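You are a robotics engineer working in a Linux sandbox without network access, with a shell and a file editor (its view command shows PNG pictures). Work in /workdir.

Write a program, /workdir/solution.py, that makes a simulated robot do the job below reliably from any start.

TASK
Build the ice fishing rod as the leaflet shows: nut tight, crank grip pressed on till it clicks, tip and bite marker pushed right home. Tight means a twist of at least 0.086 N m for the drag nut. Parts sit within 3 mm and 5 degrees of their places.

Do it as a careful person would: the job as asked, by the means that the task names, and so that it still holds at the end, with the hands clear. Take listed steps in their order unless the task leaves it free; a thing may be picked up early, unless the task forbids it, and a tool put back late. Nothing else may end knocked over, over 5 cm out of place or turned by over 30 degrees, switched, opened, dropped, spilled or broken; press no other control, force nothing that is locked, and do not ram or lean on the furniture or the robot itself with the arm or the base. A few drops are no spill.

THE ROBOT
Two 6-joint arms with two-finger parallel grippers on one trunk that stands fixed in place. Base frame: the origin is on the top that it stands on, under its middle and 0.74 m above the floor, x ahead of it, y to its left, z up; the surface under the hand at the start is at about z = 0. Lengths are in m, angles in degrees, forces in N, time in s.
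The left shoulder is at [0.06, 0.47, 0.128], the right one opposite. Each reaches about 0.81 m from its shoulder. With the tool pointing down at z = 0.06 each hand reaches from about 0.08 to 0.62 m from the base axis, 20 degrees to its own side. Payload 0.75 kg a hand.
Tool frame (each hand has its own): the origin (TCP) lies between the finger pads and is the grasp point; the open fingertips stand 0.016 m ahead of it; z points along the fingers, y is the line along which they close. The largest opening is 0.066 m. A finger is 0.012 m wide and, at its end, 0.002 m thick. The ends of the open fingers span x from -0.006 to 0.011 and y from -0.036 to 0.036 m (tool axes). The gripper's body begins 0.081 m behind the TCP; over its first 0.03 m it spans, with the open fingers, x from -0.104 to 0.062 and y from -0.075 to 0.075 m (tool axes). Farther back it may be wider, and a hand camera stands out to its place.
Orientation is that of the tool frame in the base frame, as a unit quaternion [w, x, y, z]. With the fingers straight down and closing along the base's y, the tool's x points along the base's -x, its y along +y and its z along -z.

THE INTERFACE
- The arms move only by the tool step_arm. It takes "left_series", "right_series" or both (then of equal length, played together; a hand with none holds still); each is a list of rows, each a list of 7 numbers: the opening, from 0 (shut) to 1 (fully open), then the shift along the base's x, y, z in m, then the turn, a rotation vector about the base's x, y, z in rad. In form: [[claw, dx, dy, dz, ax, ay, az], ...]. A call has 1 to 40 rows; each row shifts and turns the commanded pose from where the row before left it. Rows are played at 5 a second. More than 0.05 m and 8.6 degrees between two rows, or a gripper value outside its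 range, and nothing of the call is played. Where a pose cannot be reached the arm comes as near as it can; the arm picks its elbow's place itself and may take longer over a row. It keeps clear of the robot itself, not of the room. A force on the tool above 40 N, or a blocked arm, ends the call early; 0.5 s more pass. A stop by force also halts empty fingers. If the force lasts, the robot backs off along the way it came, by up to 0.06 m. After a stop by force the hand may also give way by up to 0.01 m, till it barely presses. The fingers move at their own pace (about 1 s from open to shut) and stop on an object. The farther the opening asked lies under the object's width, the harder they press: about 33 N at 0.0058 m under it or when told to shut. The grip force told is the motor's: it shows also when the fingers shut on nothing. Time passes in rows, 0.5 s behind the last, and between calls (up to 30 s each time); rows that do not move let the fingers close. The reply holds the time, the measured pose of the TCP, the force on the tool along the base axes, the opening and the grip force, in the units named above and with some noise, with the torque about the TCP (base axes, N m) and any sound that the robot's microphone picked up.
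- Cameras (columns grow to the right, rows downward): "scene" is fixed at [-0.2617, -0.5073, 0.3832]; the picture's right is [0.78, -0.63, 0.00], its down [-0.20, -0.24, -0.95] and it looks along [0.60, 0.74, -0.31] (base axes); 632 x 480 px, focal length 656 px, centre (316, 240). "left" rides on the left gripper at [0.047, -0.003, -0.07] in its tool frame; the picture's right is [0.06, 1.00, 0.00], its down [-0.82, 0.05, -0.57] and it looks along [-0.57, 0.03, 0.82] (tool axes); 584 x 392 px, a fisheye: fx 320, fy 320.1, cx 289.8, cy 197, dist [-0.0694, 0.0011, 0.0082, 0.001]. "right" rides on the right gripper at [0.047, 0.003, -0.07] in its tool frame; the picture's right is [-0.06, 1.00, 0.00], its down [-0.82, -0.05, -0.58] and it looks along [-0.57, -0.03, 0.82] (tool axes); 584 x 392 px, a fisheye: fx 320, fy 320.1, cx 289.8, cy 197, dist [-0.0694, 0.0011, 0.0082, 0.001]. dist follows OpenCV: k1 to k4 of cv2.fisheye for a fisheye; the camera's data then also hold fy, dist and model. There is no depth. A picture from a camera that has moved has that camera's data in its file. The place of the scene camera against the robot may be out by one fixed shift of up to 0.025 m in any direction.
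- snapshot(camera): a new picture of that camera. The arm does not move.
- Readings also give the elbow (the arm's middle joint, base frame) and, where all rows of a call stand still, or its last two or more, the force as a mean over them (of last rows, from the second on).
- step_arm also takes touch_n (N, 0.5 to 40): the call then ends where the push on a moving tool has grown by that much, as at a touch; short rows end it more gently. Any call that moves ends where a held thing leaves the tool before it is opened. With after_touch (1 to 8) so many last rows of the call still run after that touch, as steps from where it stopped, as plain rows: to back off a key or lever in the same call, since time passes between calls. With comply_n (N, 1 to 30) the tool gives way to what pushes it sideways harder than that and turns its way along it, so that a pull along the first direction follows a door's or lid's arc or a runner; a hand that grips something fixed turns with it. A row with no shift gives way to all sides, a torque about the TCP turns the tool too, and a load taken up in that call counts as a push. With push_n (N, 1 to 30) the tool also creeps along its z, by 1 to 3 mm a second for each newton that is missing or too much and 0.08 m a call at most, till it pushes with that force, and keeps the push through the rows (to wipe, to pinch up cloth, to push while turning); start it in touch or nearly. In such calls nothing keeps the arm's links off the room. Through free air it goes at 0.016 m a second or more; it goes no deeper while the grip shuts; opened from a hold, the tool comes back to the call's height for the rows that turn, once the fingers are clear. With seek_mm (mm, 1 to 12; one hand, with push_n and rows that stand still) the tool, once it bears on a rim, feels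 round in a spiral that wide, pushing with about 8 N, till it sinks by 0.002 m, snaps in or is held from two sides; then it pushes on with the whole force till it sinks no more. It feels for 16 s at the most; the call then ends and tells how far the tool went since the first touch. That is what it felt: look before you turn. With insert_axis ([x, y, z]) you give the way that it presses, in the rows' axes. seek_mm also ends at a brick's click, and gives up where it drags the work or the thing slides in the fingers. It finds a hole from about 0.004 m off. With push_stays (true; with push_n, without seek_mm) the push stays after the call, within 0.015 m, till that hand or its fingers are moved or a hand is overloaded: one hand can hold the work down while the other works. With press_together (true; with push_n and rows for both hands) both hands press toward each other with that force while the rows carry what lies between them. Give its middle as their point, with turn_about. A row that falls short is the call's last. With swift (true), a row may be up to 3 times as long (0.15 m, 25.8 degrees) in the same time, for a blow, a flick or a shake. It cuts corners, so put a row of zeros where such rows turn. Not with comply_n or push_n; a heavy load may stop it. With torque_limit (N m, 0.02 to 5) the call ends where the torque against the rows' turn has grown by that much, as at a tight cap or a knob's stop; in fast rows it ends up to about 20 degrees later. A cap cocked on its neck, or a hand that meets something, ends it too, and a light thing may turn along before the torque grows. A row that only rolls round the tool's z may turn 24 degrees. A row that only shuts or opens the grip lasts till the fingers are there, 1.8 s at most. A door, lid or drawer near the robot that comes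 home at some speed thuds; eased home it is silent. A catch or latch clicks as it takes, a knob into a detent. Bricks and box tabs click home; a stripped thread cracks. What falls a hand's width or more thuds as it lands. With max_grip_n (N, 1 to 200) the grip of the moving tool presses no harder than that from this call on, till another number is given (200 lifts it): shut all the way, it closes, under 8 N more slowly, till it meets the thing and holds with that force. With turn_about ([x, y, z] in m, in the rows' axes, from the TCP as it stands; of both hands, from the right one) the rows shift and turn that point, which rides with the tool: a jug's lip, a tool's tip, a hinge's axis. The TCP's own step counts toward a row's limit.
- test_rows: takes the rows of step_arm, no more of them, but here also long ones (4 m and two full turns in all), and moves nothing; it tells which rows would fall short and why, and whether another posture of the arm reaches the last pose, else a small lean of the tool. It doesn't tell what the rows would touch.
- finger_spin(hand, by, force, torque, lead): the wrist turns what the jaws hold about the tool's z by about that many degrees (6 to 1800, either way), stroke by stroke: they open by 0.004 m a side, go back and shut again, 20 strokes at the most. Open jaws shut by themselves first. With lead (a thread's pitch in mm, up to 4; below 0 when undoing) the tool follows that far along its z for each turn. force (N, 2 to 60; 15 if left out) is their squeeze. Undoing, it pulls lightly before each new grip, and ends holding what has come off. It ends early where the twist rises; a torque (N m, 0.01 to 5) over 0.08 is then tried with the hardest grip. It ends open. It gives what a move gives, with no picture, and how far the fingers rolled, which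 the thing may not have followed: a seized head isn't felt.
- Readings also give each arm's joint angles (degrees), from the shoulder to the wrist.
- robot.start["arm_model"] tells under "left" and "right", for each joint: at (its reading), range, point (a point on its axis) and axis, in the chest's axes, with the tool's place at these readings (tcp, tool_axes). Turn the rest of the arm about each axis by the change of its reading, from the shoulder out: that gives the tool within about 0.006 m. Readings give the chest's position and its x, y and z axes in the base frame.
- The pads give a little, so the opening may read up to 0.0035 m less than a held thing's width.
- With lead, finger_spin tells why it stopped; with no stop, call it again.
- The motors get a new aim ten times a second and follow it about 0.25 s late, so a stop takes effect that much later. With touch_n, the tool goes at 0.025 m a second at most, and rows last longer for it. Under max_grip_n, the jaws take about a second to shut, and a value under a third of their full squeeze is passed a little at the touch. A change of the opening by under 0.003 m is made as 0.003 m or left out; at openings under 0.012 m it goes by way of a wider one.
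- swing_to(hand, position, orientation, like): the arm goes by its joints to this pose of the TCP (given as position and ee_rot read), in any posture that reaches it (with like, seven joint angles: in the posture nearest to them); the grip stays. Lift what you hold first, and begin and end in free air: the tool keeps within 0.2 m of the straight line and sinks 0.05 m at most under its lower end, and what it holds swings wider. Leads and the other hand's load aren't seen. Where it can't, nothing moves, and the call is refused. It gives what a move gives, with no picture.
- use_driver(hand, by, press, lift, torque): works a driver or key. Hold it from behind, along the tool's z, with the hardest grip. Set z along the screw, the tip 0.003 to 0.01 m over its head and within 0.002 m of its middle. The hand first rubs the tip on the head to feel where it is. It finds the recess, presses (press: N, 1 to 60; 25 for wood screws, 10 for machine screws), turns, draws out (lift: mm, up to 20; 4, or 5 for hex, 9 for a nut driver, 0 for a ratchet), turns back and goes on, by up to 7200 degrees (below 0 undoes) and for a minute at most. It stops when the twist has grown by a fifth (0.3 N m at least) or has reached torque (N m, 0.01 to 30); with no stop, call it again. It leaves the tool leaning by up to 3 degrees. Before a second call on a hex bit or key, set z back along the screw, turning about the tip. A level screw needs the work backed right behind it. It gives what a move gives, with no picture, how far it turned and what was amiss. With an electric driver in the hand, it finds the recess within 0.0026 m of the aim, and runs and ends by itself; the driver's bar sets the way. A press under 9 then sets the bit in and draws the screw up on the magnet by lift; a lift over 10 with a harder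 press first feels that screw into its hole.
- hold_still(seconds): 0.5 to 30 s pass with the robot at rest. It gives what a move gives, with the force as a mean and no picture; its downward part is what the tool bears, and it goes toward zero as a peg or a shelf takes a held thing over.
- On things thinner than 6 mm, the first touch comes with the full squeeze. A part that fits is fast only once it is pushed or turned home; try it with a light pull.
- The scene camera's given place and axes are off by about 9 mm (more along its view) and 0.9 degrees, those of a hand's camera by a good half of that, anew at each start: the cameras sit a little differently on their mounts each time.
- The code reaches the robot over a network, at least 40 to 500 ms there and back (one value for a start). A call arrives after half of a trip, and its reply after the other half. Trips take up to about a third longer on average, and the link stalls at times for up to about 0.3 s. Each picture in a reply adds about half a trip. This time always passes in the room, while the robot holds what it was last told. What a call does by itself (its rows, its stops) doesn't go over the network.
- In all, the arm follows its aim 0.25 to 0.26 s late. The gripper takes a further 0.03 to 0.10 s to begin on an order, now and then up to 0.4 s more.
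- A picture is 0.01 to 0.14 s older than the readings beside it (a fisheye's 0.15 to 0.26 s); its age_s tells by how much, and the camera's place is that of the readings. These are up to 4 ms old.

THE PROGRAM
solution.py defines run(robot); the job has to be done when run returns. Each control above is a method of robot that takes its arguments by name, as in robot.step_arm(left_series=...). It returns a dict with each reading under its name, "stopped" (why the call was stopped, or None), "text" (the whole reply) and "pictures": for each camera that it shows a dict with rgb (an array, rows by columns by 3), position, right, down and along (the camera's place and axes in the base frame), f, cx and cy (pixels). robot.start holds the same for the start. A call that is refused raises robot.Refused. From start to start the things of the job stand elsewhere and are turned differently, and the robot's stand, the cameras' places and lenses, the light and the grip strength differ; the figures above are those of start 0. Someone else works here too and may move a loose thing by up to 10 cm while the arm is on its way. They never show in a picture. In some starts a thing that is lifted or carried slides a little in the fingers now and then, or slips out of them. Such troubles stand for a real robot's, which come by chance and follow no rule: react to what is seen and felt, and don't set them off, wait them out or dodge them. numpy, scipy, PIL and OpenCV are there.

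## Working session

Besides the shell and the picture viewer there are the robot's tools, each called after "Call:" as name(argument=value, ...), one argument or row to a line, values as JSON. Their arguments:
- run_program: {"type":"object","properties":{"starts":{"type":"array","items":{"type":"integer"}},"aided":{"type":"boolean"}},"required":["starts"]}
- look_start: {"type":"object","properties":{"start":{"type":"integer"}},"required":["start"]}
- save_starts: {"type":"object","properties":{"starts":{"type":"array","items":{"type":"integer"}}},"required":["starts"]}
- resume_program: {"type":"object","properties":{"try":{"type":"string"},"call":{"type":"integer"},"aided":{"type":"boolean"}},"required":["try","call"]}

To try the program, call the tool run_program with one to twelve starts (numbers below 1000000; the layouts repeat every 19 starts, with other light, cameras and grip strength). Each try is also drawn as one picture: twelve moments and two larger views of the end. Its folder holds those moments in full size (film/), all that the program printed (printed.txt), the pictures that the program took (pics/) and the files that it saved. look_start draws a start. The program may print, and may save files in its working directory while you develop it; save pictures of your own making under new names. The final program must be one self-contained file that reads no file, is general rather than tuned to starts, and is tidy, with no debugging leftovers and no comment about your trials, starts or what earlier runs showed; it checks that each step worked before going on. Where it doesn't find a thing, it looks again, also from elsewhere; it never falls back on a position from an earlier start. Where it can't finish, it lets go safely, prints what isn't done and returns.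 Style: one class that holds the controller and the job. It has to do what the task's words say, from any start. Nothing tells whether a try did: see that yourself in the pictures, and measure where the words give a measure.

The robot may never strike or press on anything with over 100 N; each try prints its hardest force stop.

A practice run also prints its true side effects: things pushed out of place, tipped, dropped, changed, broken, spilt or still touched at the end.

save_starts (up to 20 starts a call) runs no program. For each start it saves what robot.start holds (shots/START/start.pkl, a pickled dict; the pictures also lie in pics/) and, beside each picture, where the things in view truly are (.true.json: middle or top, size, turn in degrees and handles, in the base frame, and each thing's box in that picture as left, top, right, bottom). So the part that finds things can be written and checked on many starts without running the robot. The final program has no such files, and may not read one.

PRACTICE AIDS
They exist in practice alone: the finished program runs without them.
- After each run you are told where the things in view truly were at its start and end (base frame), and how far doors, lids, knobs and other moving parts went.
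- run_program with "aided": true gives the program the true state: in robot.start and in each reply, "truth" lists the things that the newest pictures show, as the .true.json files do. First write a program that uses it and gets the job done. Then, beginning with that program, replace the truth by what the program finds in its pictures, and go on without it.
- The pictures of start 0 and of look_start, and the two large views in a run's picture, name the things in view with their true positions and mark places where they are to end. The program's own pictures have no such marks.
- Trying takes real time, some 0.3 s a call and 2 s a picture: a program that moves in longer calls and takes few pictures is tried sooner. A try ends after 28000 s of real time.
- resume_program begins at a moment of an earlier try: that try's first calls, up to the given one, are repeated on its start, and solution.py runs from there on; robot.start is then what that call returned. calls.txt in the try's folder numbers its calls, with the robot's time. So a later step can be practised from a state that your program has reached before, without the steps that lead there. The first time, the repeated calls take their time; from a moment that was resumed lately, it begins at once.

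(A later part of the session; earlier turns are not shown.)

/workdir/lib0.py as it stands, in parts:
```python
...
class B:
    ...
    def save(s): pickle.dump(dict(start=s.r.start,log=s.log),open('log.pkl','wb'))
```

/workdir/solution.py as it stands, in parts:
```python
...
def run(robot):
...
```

View /tmp/a.png

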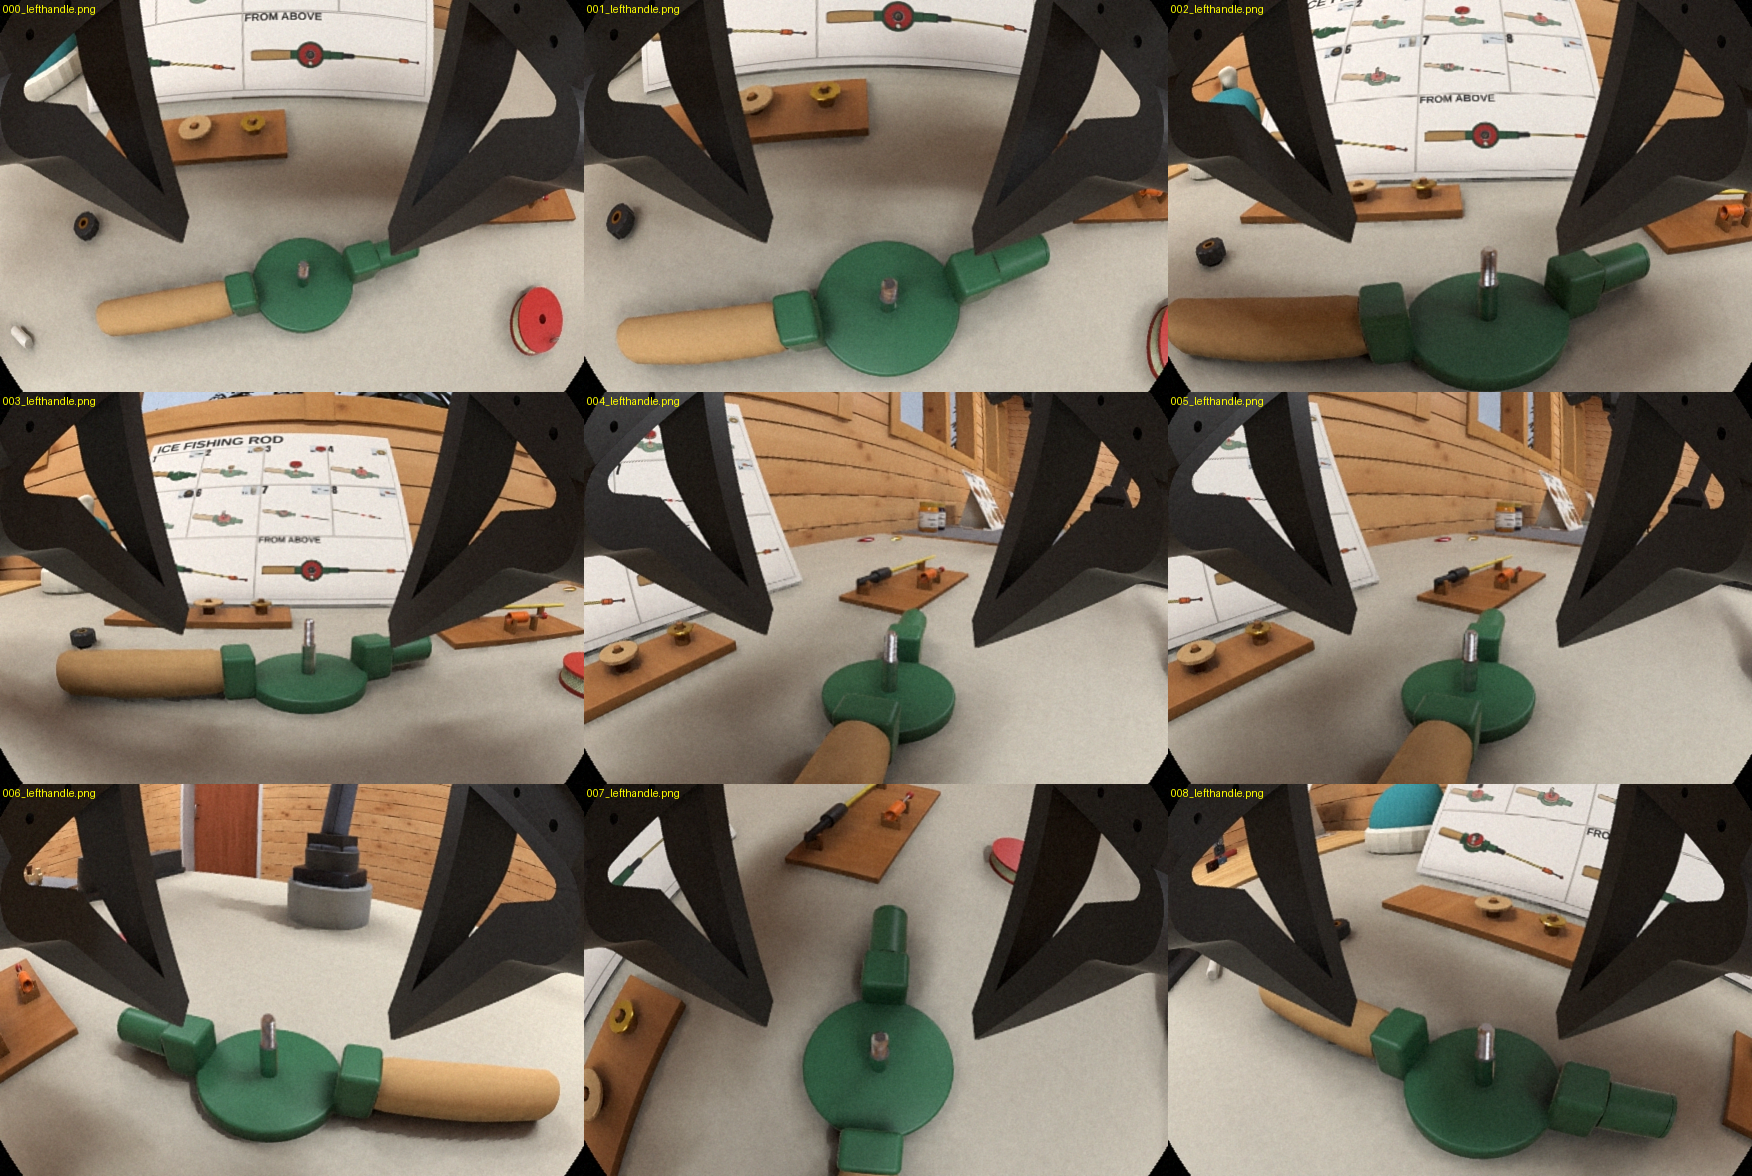

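View /tmp/b.png

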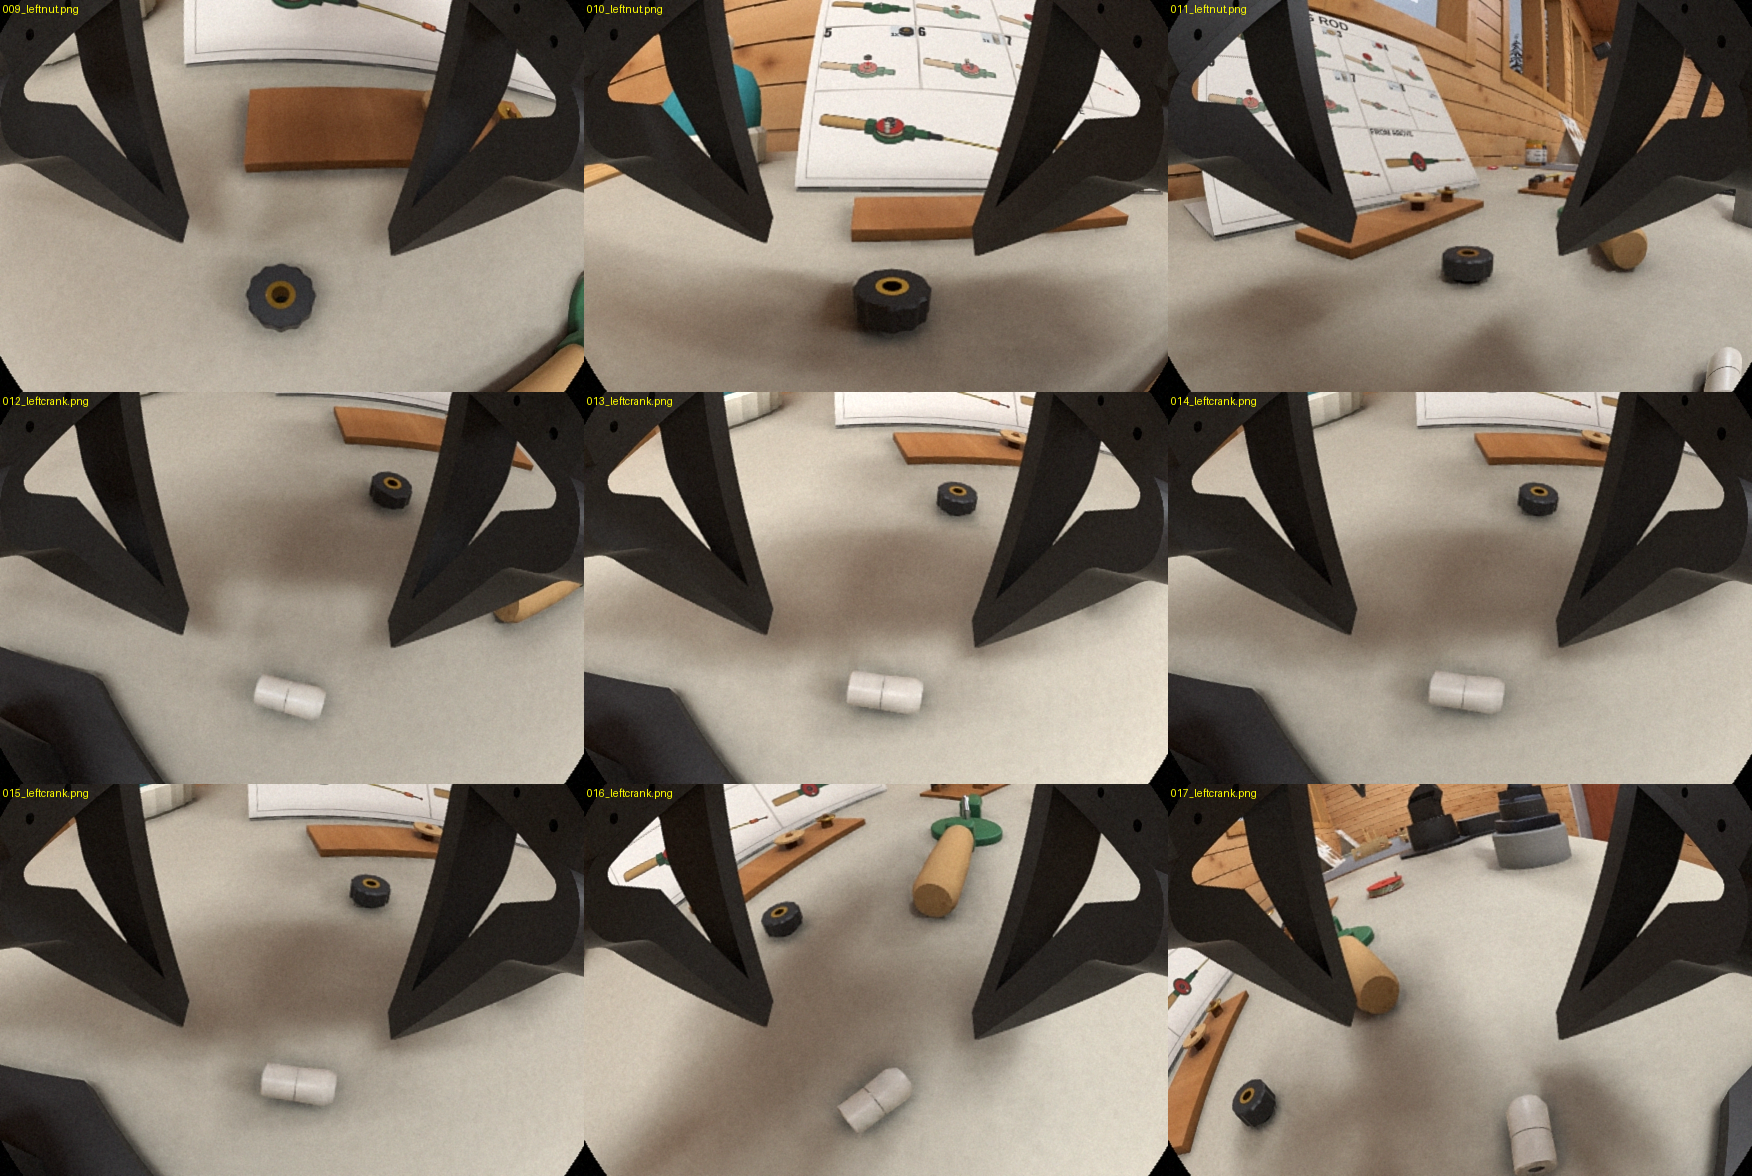

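View /tmp/c.png

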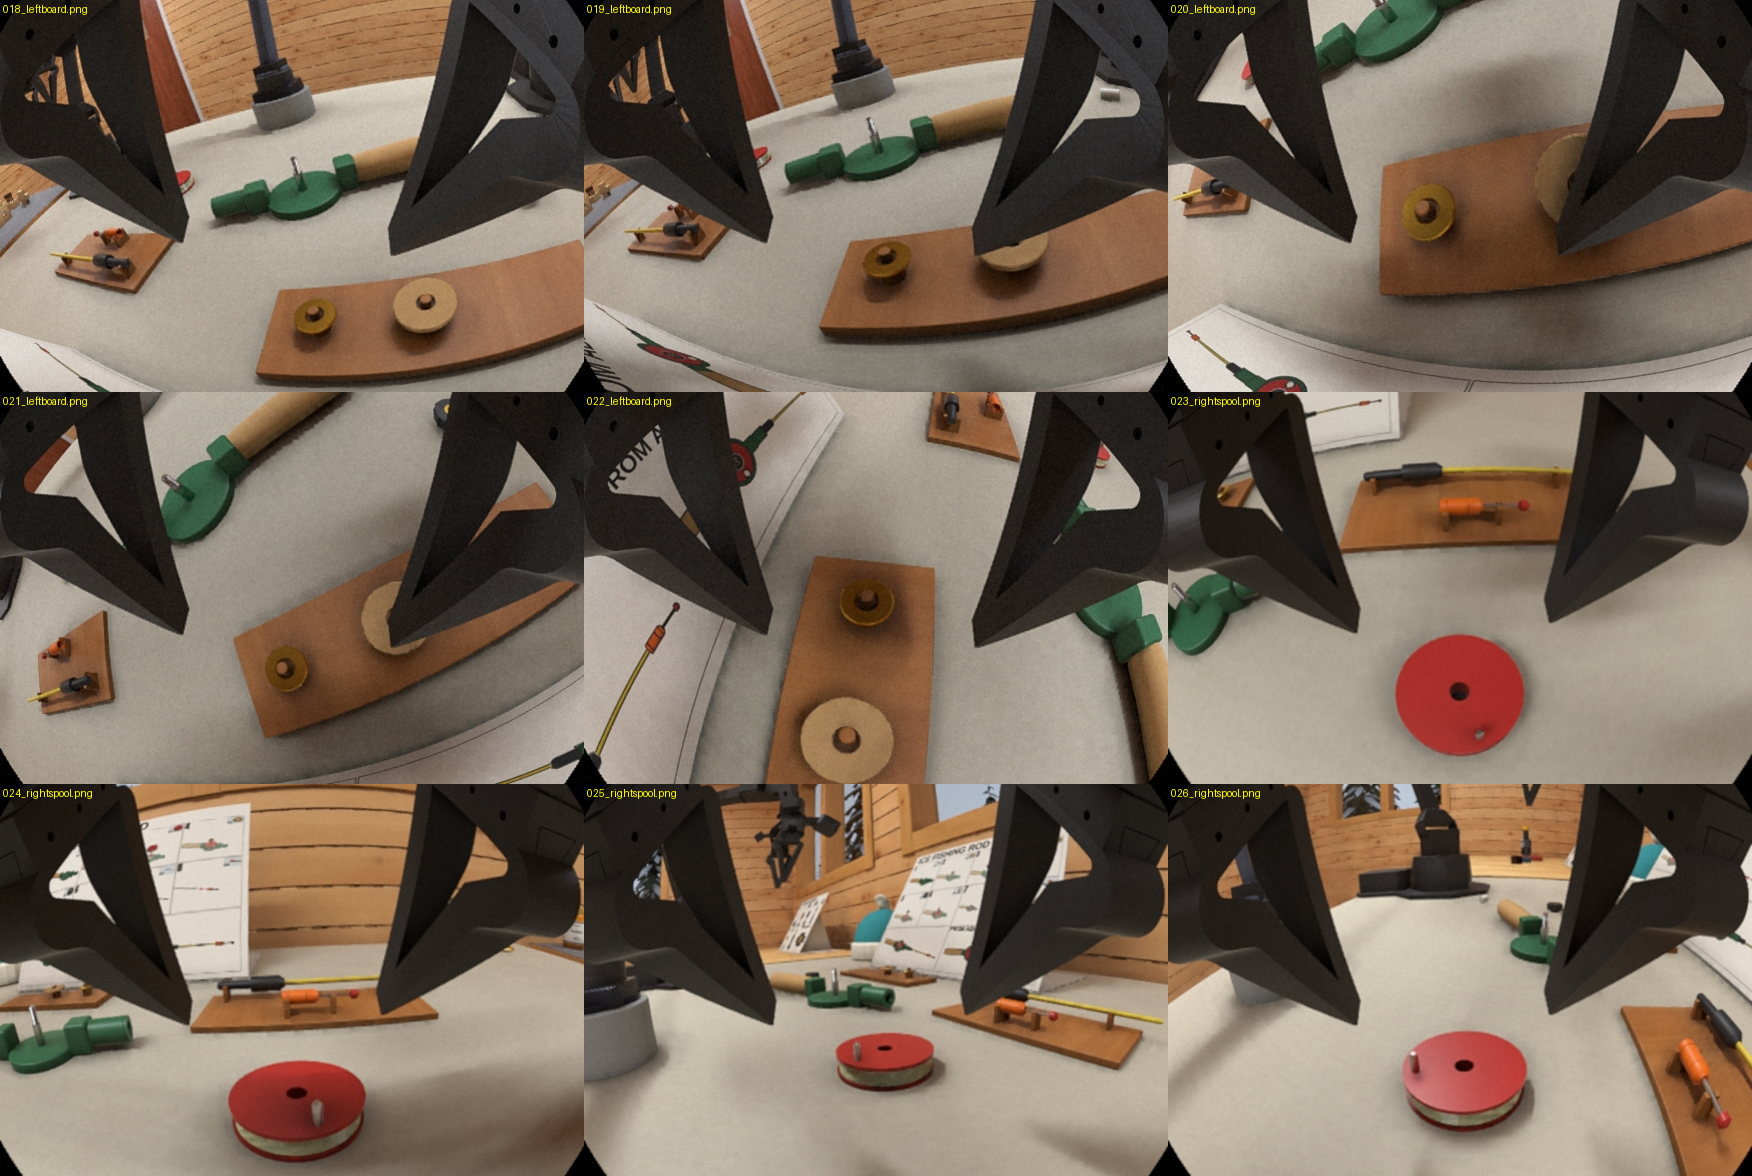

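View /tmp/d.png

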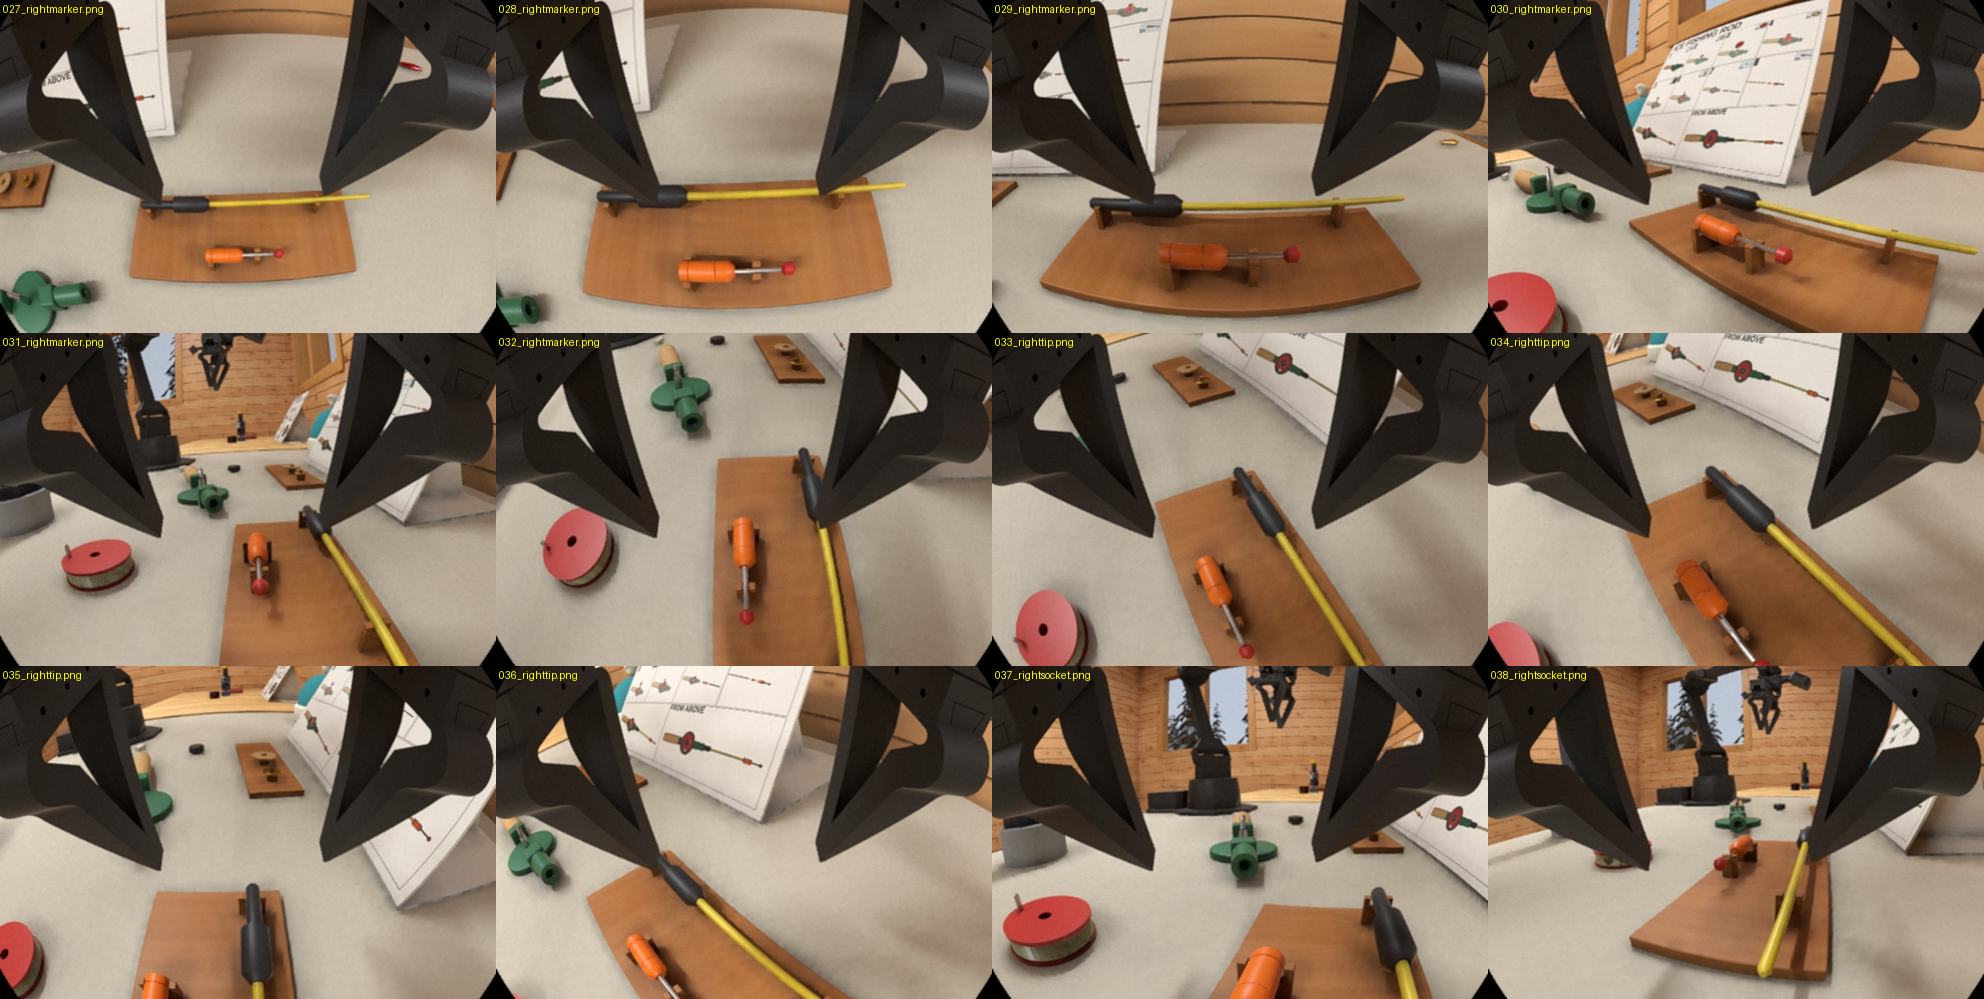

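```bash
cd /workdir; ls runs/006_start2; cat > /tmp/f.py <<'E'
import pickle,glob,numpy as np
from PIL import Image
fs=sorted(glob.glob('runs/006_start2/snap*fing.pkl'))
ims=[]
for f in fs:
    r=pickle.load(open(f,'rb')); c=list(r['pictures'])[0]; p=r['pictures'][c]
    print(f,r['last'][c+'_width'],{k:v for k,v in p.items() if k!='rgb'})
    im=(255*(p['rgb']/255.)**0.55).astype(np.uint8)
    ims.append(Image.fromarray(im))
M=Image.new('RGB',(584*3,392*2))
for i,k in enumerate([0,2,4,5,7,9]): M.paste(ims[k],((i%3)*584,(i//3)*392))
M.save('/tmp/a.png')
E
python /tmp/f.py
```

```text
calls.txt
film
film.png
pics
printed.txt
snap000_leftfing.pkl
snap001_leftfing.pkl
snap002_leftfing.pkl
snap003_leftfing.pkl
snap004_leftfing.pkl
snap005_rightfing.pkl
snap006_rightfing.pkl
snap007_rightfing.pkl
snap008_rightfing.pkl
snap009_rightfing.pkl
solution.py
runs/006_start2/snap000_leftfing.pkl 0.066 {'position': array([0.2014, 0.318 , 0.1909]), 'right': array([-0.0565,  0.9984, -0.0075]), 'down': array([0.8119, 0.0503, 0.5816]), 'along': array([ 0.5811,  0.0268, -0.8133]), 'f': 320.0, 'cx': 289.8, 'cy': 197.0, 'fy': 320.1, 'dist': array([-0.0694,  0.0011,  0.0082,  0.001 ]), 'model': 'fisheye', 'age_s': 0.207}
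runs/006_start2/snap001_leftfing.pkl 0.0499 {'position': array([0.2008, 0.3183, 0.191 ]), 'right': array([-0.0568,  0.9984, -0.0045]), 'down': array([0.8137, 0.0489, 0.5792]), 'along': array([ 0.5785,  0.0292, -0.8151]), 'f': 320.0, 'cx': 289.8, 'cy': 197.0, 'fy': 320.1, 'dist': array([-0.0694,  0.0011,  0.0082,  0.001 ]), 'model': 'fisheye', 'age_s': 0.21}
runs/006_start2/snap002_leftfing.pkl 0.0329 {'position': array([0.2004, 0.3188, 0.1909]), 'right': array([-0.0564,  0.9984, -0.0037]), 'down': array([0.8134, 0.0481, 0.5798]), 'along': array([ 0.579 ,  0.0297, -0.8147]), 'f': 320.0, 'cx': 289.8, 'cy': 197.0, 'fy': 320.1, 'dist': array([-0.0694,  0.0011,  0.0082,  0.001 ]), 'model': 'fisheye', 'age_s': 0.184}
runs/006_start2/snap003_leftfing.pkl 0.0161 {'position': array([0.2002, 0.3183, 0.1909]), 'right': array([-0.0563,  0.9984, -0.0031]), 'down': array([0.8131, 0.0476, 0.5801]), 'along': array([ 0.5794,  0.0301, -0.8145]), 'f': 320.0, 'cx': 289.8, 'cy': 197.0, 'fy': 320.1, 'dist': array([-0.0694,  0.0011,  0.0082,  0.001 ]), 'model': 'fisheye', 'age_s': 0.191}
runs/006_start2/snap004_leftfing.pkl 0.0 {'position': array([0.2003, 0.3185, 0.1909]), 'right': array([-0.0559,  0.9984, -0.0024]), 'down': array([0.8129, 0.0469, 0.5806]), 'along': array([ 0.5798,  0.0305, -0.8142]), 'f': 320.0, 'cx': 289.8, 'cy': 197.0, 'fy': 320.1, 'dist': array([-0.0694,  0.0011,  0.0082,  0.001 ]), 'model': 'fisheye', 'age_s': 0.198}
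runs/006_start2/snap005_rightfing.pkl 0.066 {'position': array([ 0.2006, -0.3486,  0.1737]), 'right': array([0.0566, 0.9984, 0.0024]), 'down': array([ 0.8162, -0.0476,  0.5759]), 'along': array([ 0.5751, -0.0307, -0.8175]), 'f': 320.0, 'cx': 289.8, 'cy': 197.0, 'fy': 320.1, 'dist': array([-0.0694,  0.0011,  0.0082,  0.001 ]), 'model': 'fisheye', 'age_s': 0.22}
runs/006_start2/snap006_rightfing.pkl 0.0499 {'position': array([ 0.2007, -0.3486,  0.1733]), 'right': array([0.0566, 0.9984, 0.0011]), 'down': array([ 0.8172, -0.047 ,  0.5744]), 'along': array([ 0.5736, -0.0316, -0.8185]), 'f': 320.0, 'cx': 289.8, 'cy': 197.0, 'fy': 320.1, 'dist': array([-0.0694,  0.0011,  0.0082,  0.001 ]), 'model': 'fisheye', 'age_s': 0.224}
runs/006_start2/snap007_rightfing.pkl 0.0329 {'position': array([ 0.2006, -0.3486,  0.1729]), 'right': array([5.640e-02, 9.984e-01, 2.000e-04]), 'down': array([ 0.8181, -0.0464,  0.5732]), 'along': array([ 0.5724, -0.0321, -0.8194]), 'f': 320.0, 'cx': 289.8, 'cy': 197.0, 'fy': 320.1, 'dist': array([-0.0694,  0.0011,  0.0082,  0.001 ]), 'model': 'fisheye', 'age_s': 0.241}
runs/006_start2/snap008_rightfing.pkl 0.0161 {'position': array([ 0.2007, -0.3484,  0.1724]), 'right': array([5.640e-02, 9.984e-01, 8.000e-04]), 'down': array([ 0.8167, -0.0466,  0.5752]), 'along': array([ 0.5743, -0.0318, -0.818 ]), 'f': 320.0, 'cx': 289.8, 'cy': 197.0, 'fy': 320.1, 'dist': array([-0.0694,  0.0011,  0.0082,  0.001 ]), 'model': 'fisheye', 'age_s': 0.222}
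runs/006_start2/snap009_rightfing.pkl 0.0 {'position': array([ 0.2008, -0.3484,  0.1724]), 'right': array([5.640e-02, 9.984e-01, 9.000e-04]), 'down': array([ 0.8168, -0.0466,  0.5752]), 'along': array([ 0.5743, -0.0318, -0.8181]), 'f': 320.0, 'cx': 289.8, 'cy': 197.0, 'fy': 320.1, 'dist': array([-0.0694,  0.0011,  0.0082,  0.001 ]), 'model': 'fisheye', 'age_s': 0.219}
```

View /tmp/a.png

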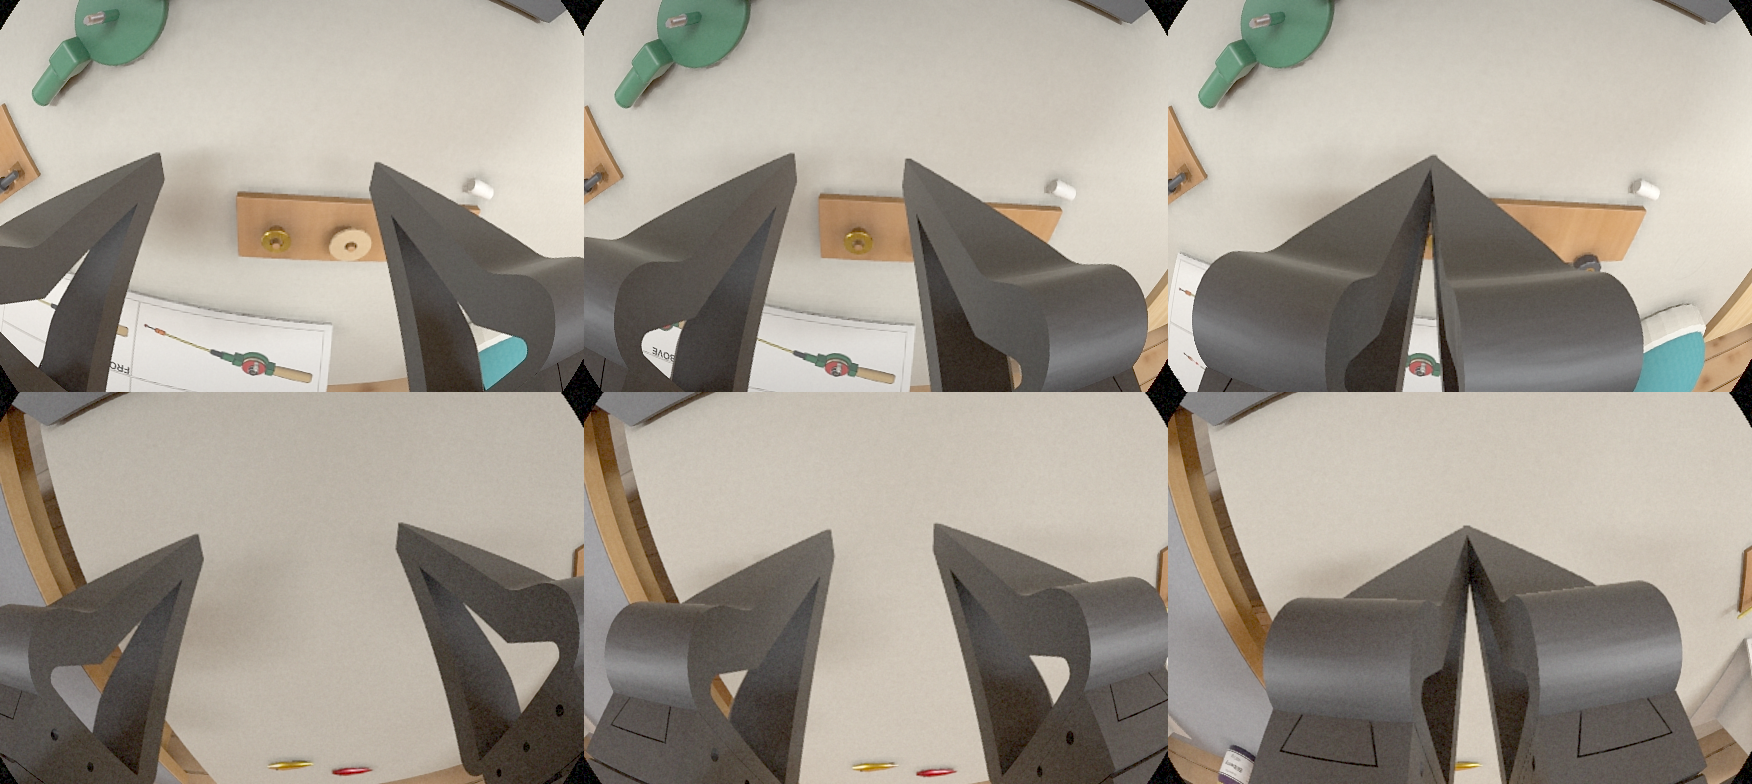

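```bash
cd /workdir; cat > crop.py <<'E'
import sys
from PIL import Image
# crop.py out cols size file:x:y:half ...   (coordinates in the upright picture)
out,cols,size=sys.argv[1],int(sys.argv[2]),int(sys.argv[3])
ims=[]
for a in sys.argv[4:]:
    f,x,y,h=a.split(':'); x,y,h=int(x),int(y),int(h)
    im=Image.open(f).convert('RGB').rotate(180).crop((x-h,y-h,x+h,y+h)).resize((size,size),Image.BICUBIC)
    ims.append(im.point(lambda v:int(255*(v/255)**0.75)))
M=Image.new('RGB',(size*cols,size*((len(ims)+cols-1)//cols)))
for k,i in enumerate(ims): M.paste(i,((k%cols)*size,(k//cols)*size))
M.save(out)
E
S=runs/005_start1/s; python crop.py /tmp/a.png 4 450 $S/002*:320:290:60 $S/002*:430:280:65 $S/003*:300:260:50 $S/003*:390:260:50 $S/006*:170:255:60 $S/008*:440:320:75 $S/038*:295:185:35 $S/037*:297:215:50 $S/009*:280:297:45 $S/010*:308:300:50 $S/011*:300:263:40 $S/013*:300:300:50 2>&1 | tail -1
python - <<'E'
import glob,subprocess
S='runs/005_start1/s/'
def go(out,l): subprocess.run(['python','crop.py',out,'4','450']+[glob.glob(S+a[:3]+'*')[0]+a[3:] for a in l])
go('/tmp/a.png','002:320:290:60 002:430:280:65 003:300:260:50 003:390:260:50 006:170:255:60 008:440:320:75 038:295:185:35 037:297:215:50 009:280:297:45 010:308:300:50 011:300:263:40 013:300:300:50'.split())
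go('/tmp/b.png','017:365:345:45 019:302:262:40 022:262:345:55 022:283:208:40 024:310:325:70 025:290:275:55 029:280:300:90 029:170:243:65 028:170:232:65 035:300:320:70 038:330:330:50 029:460:238:35'.split())
E
```

```text
FileNotFoundError: [Errno 2] No such file or directory: 'runs/005_start1/s/002*'
```

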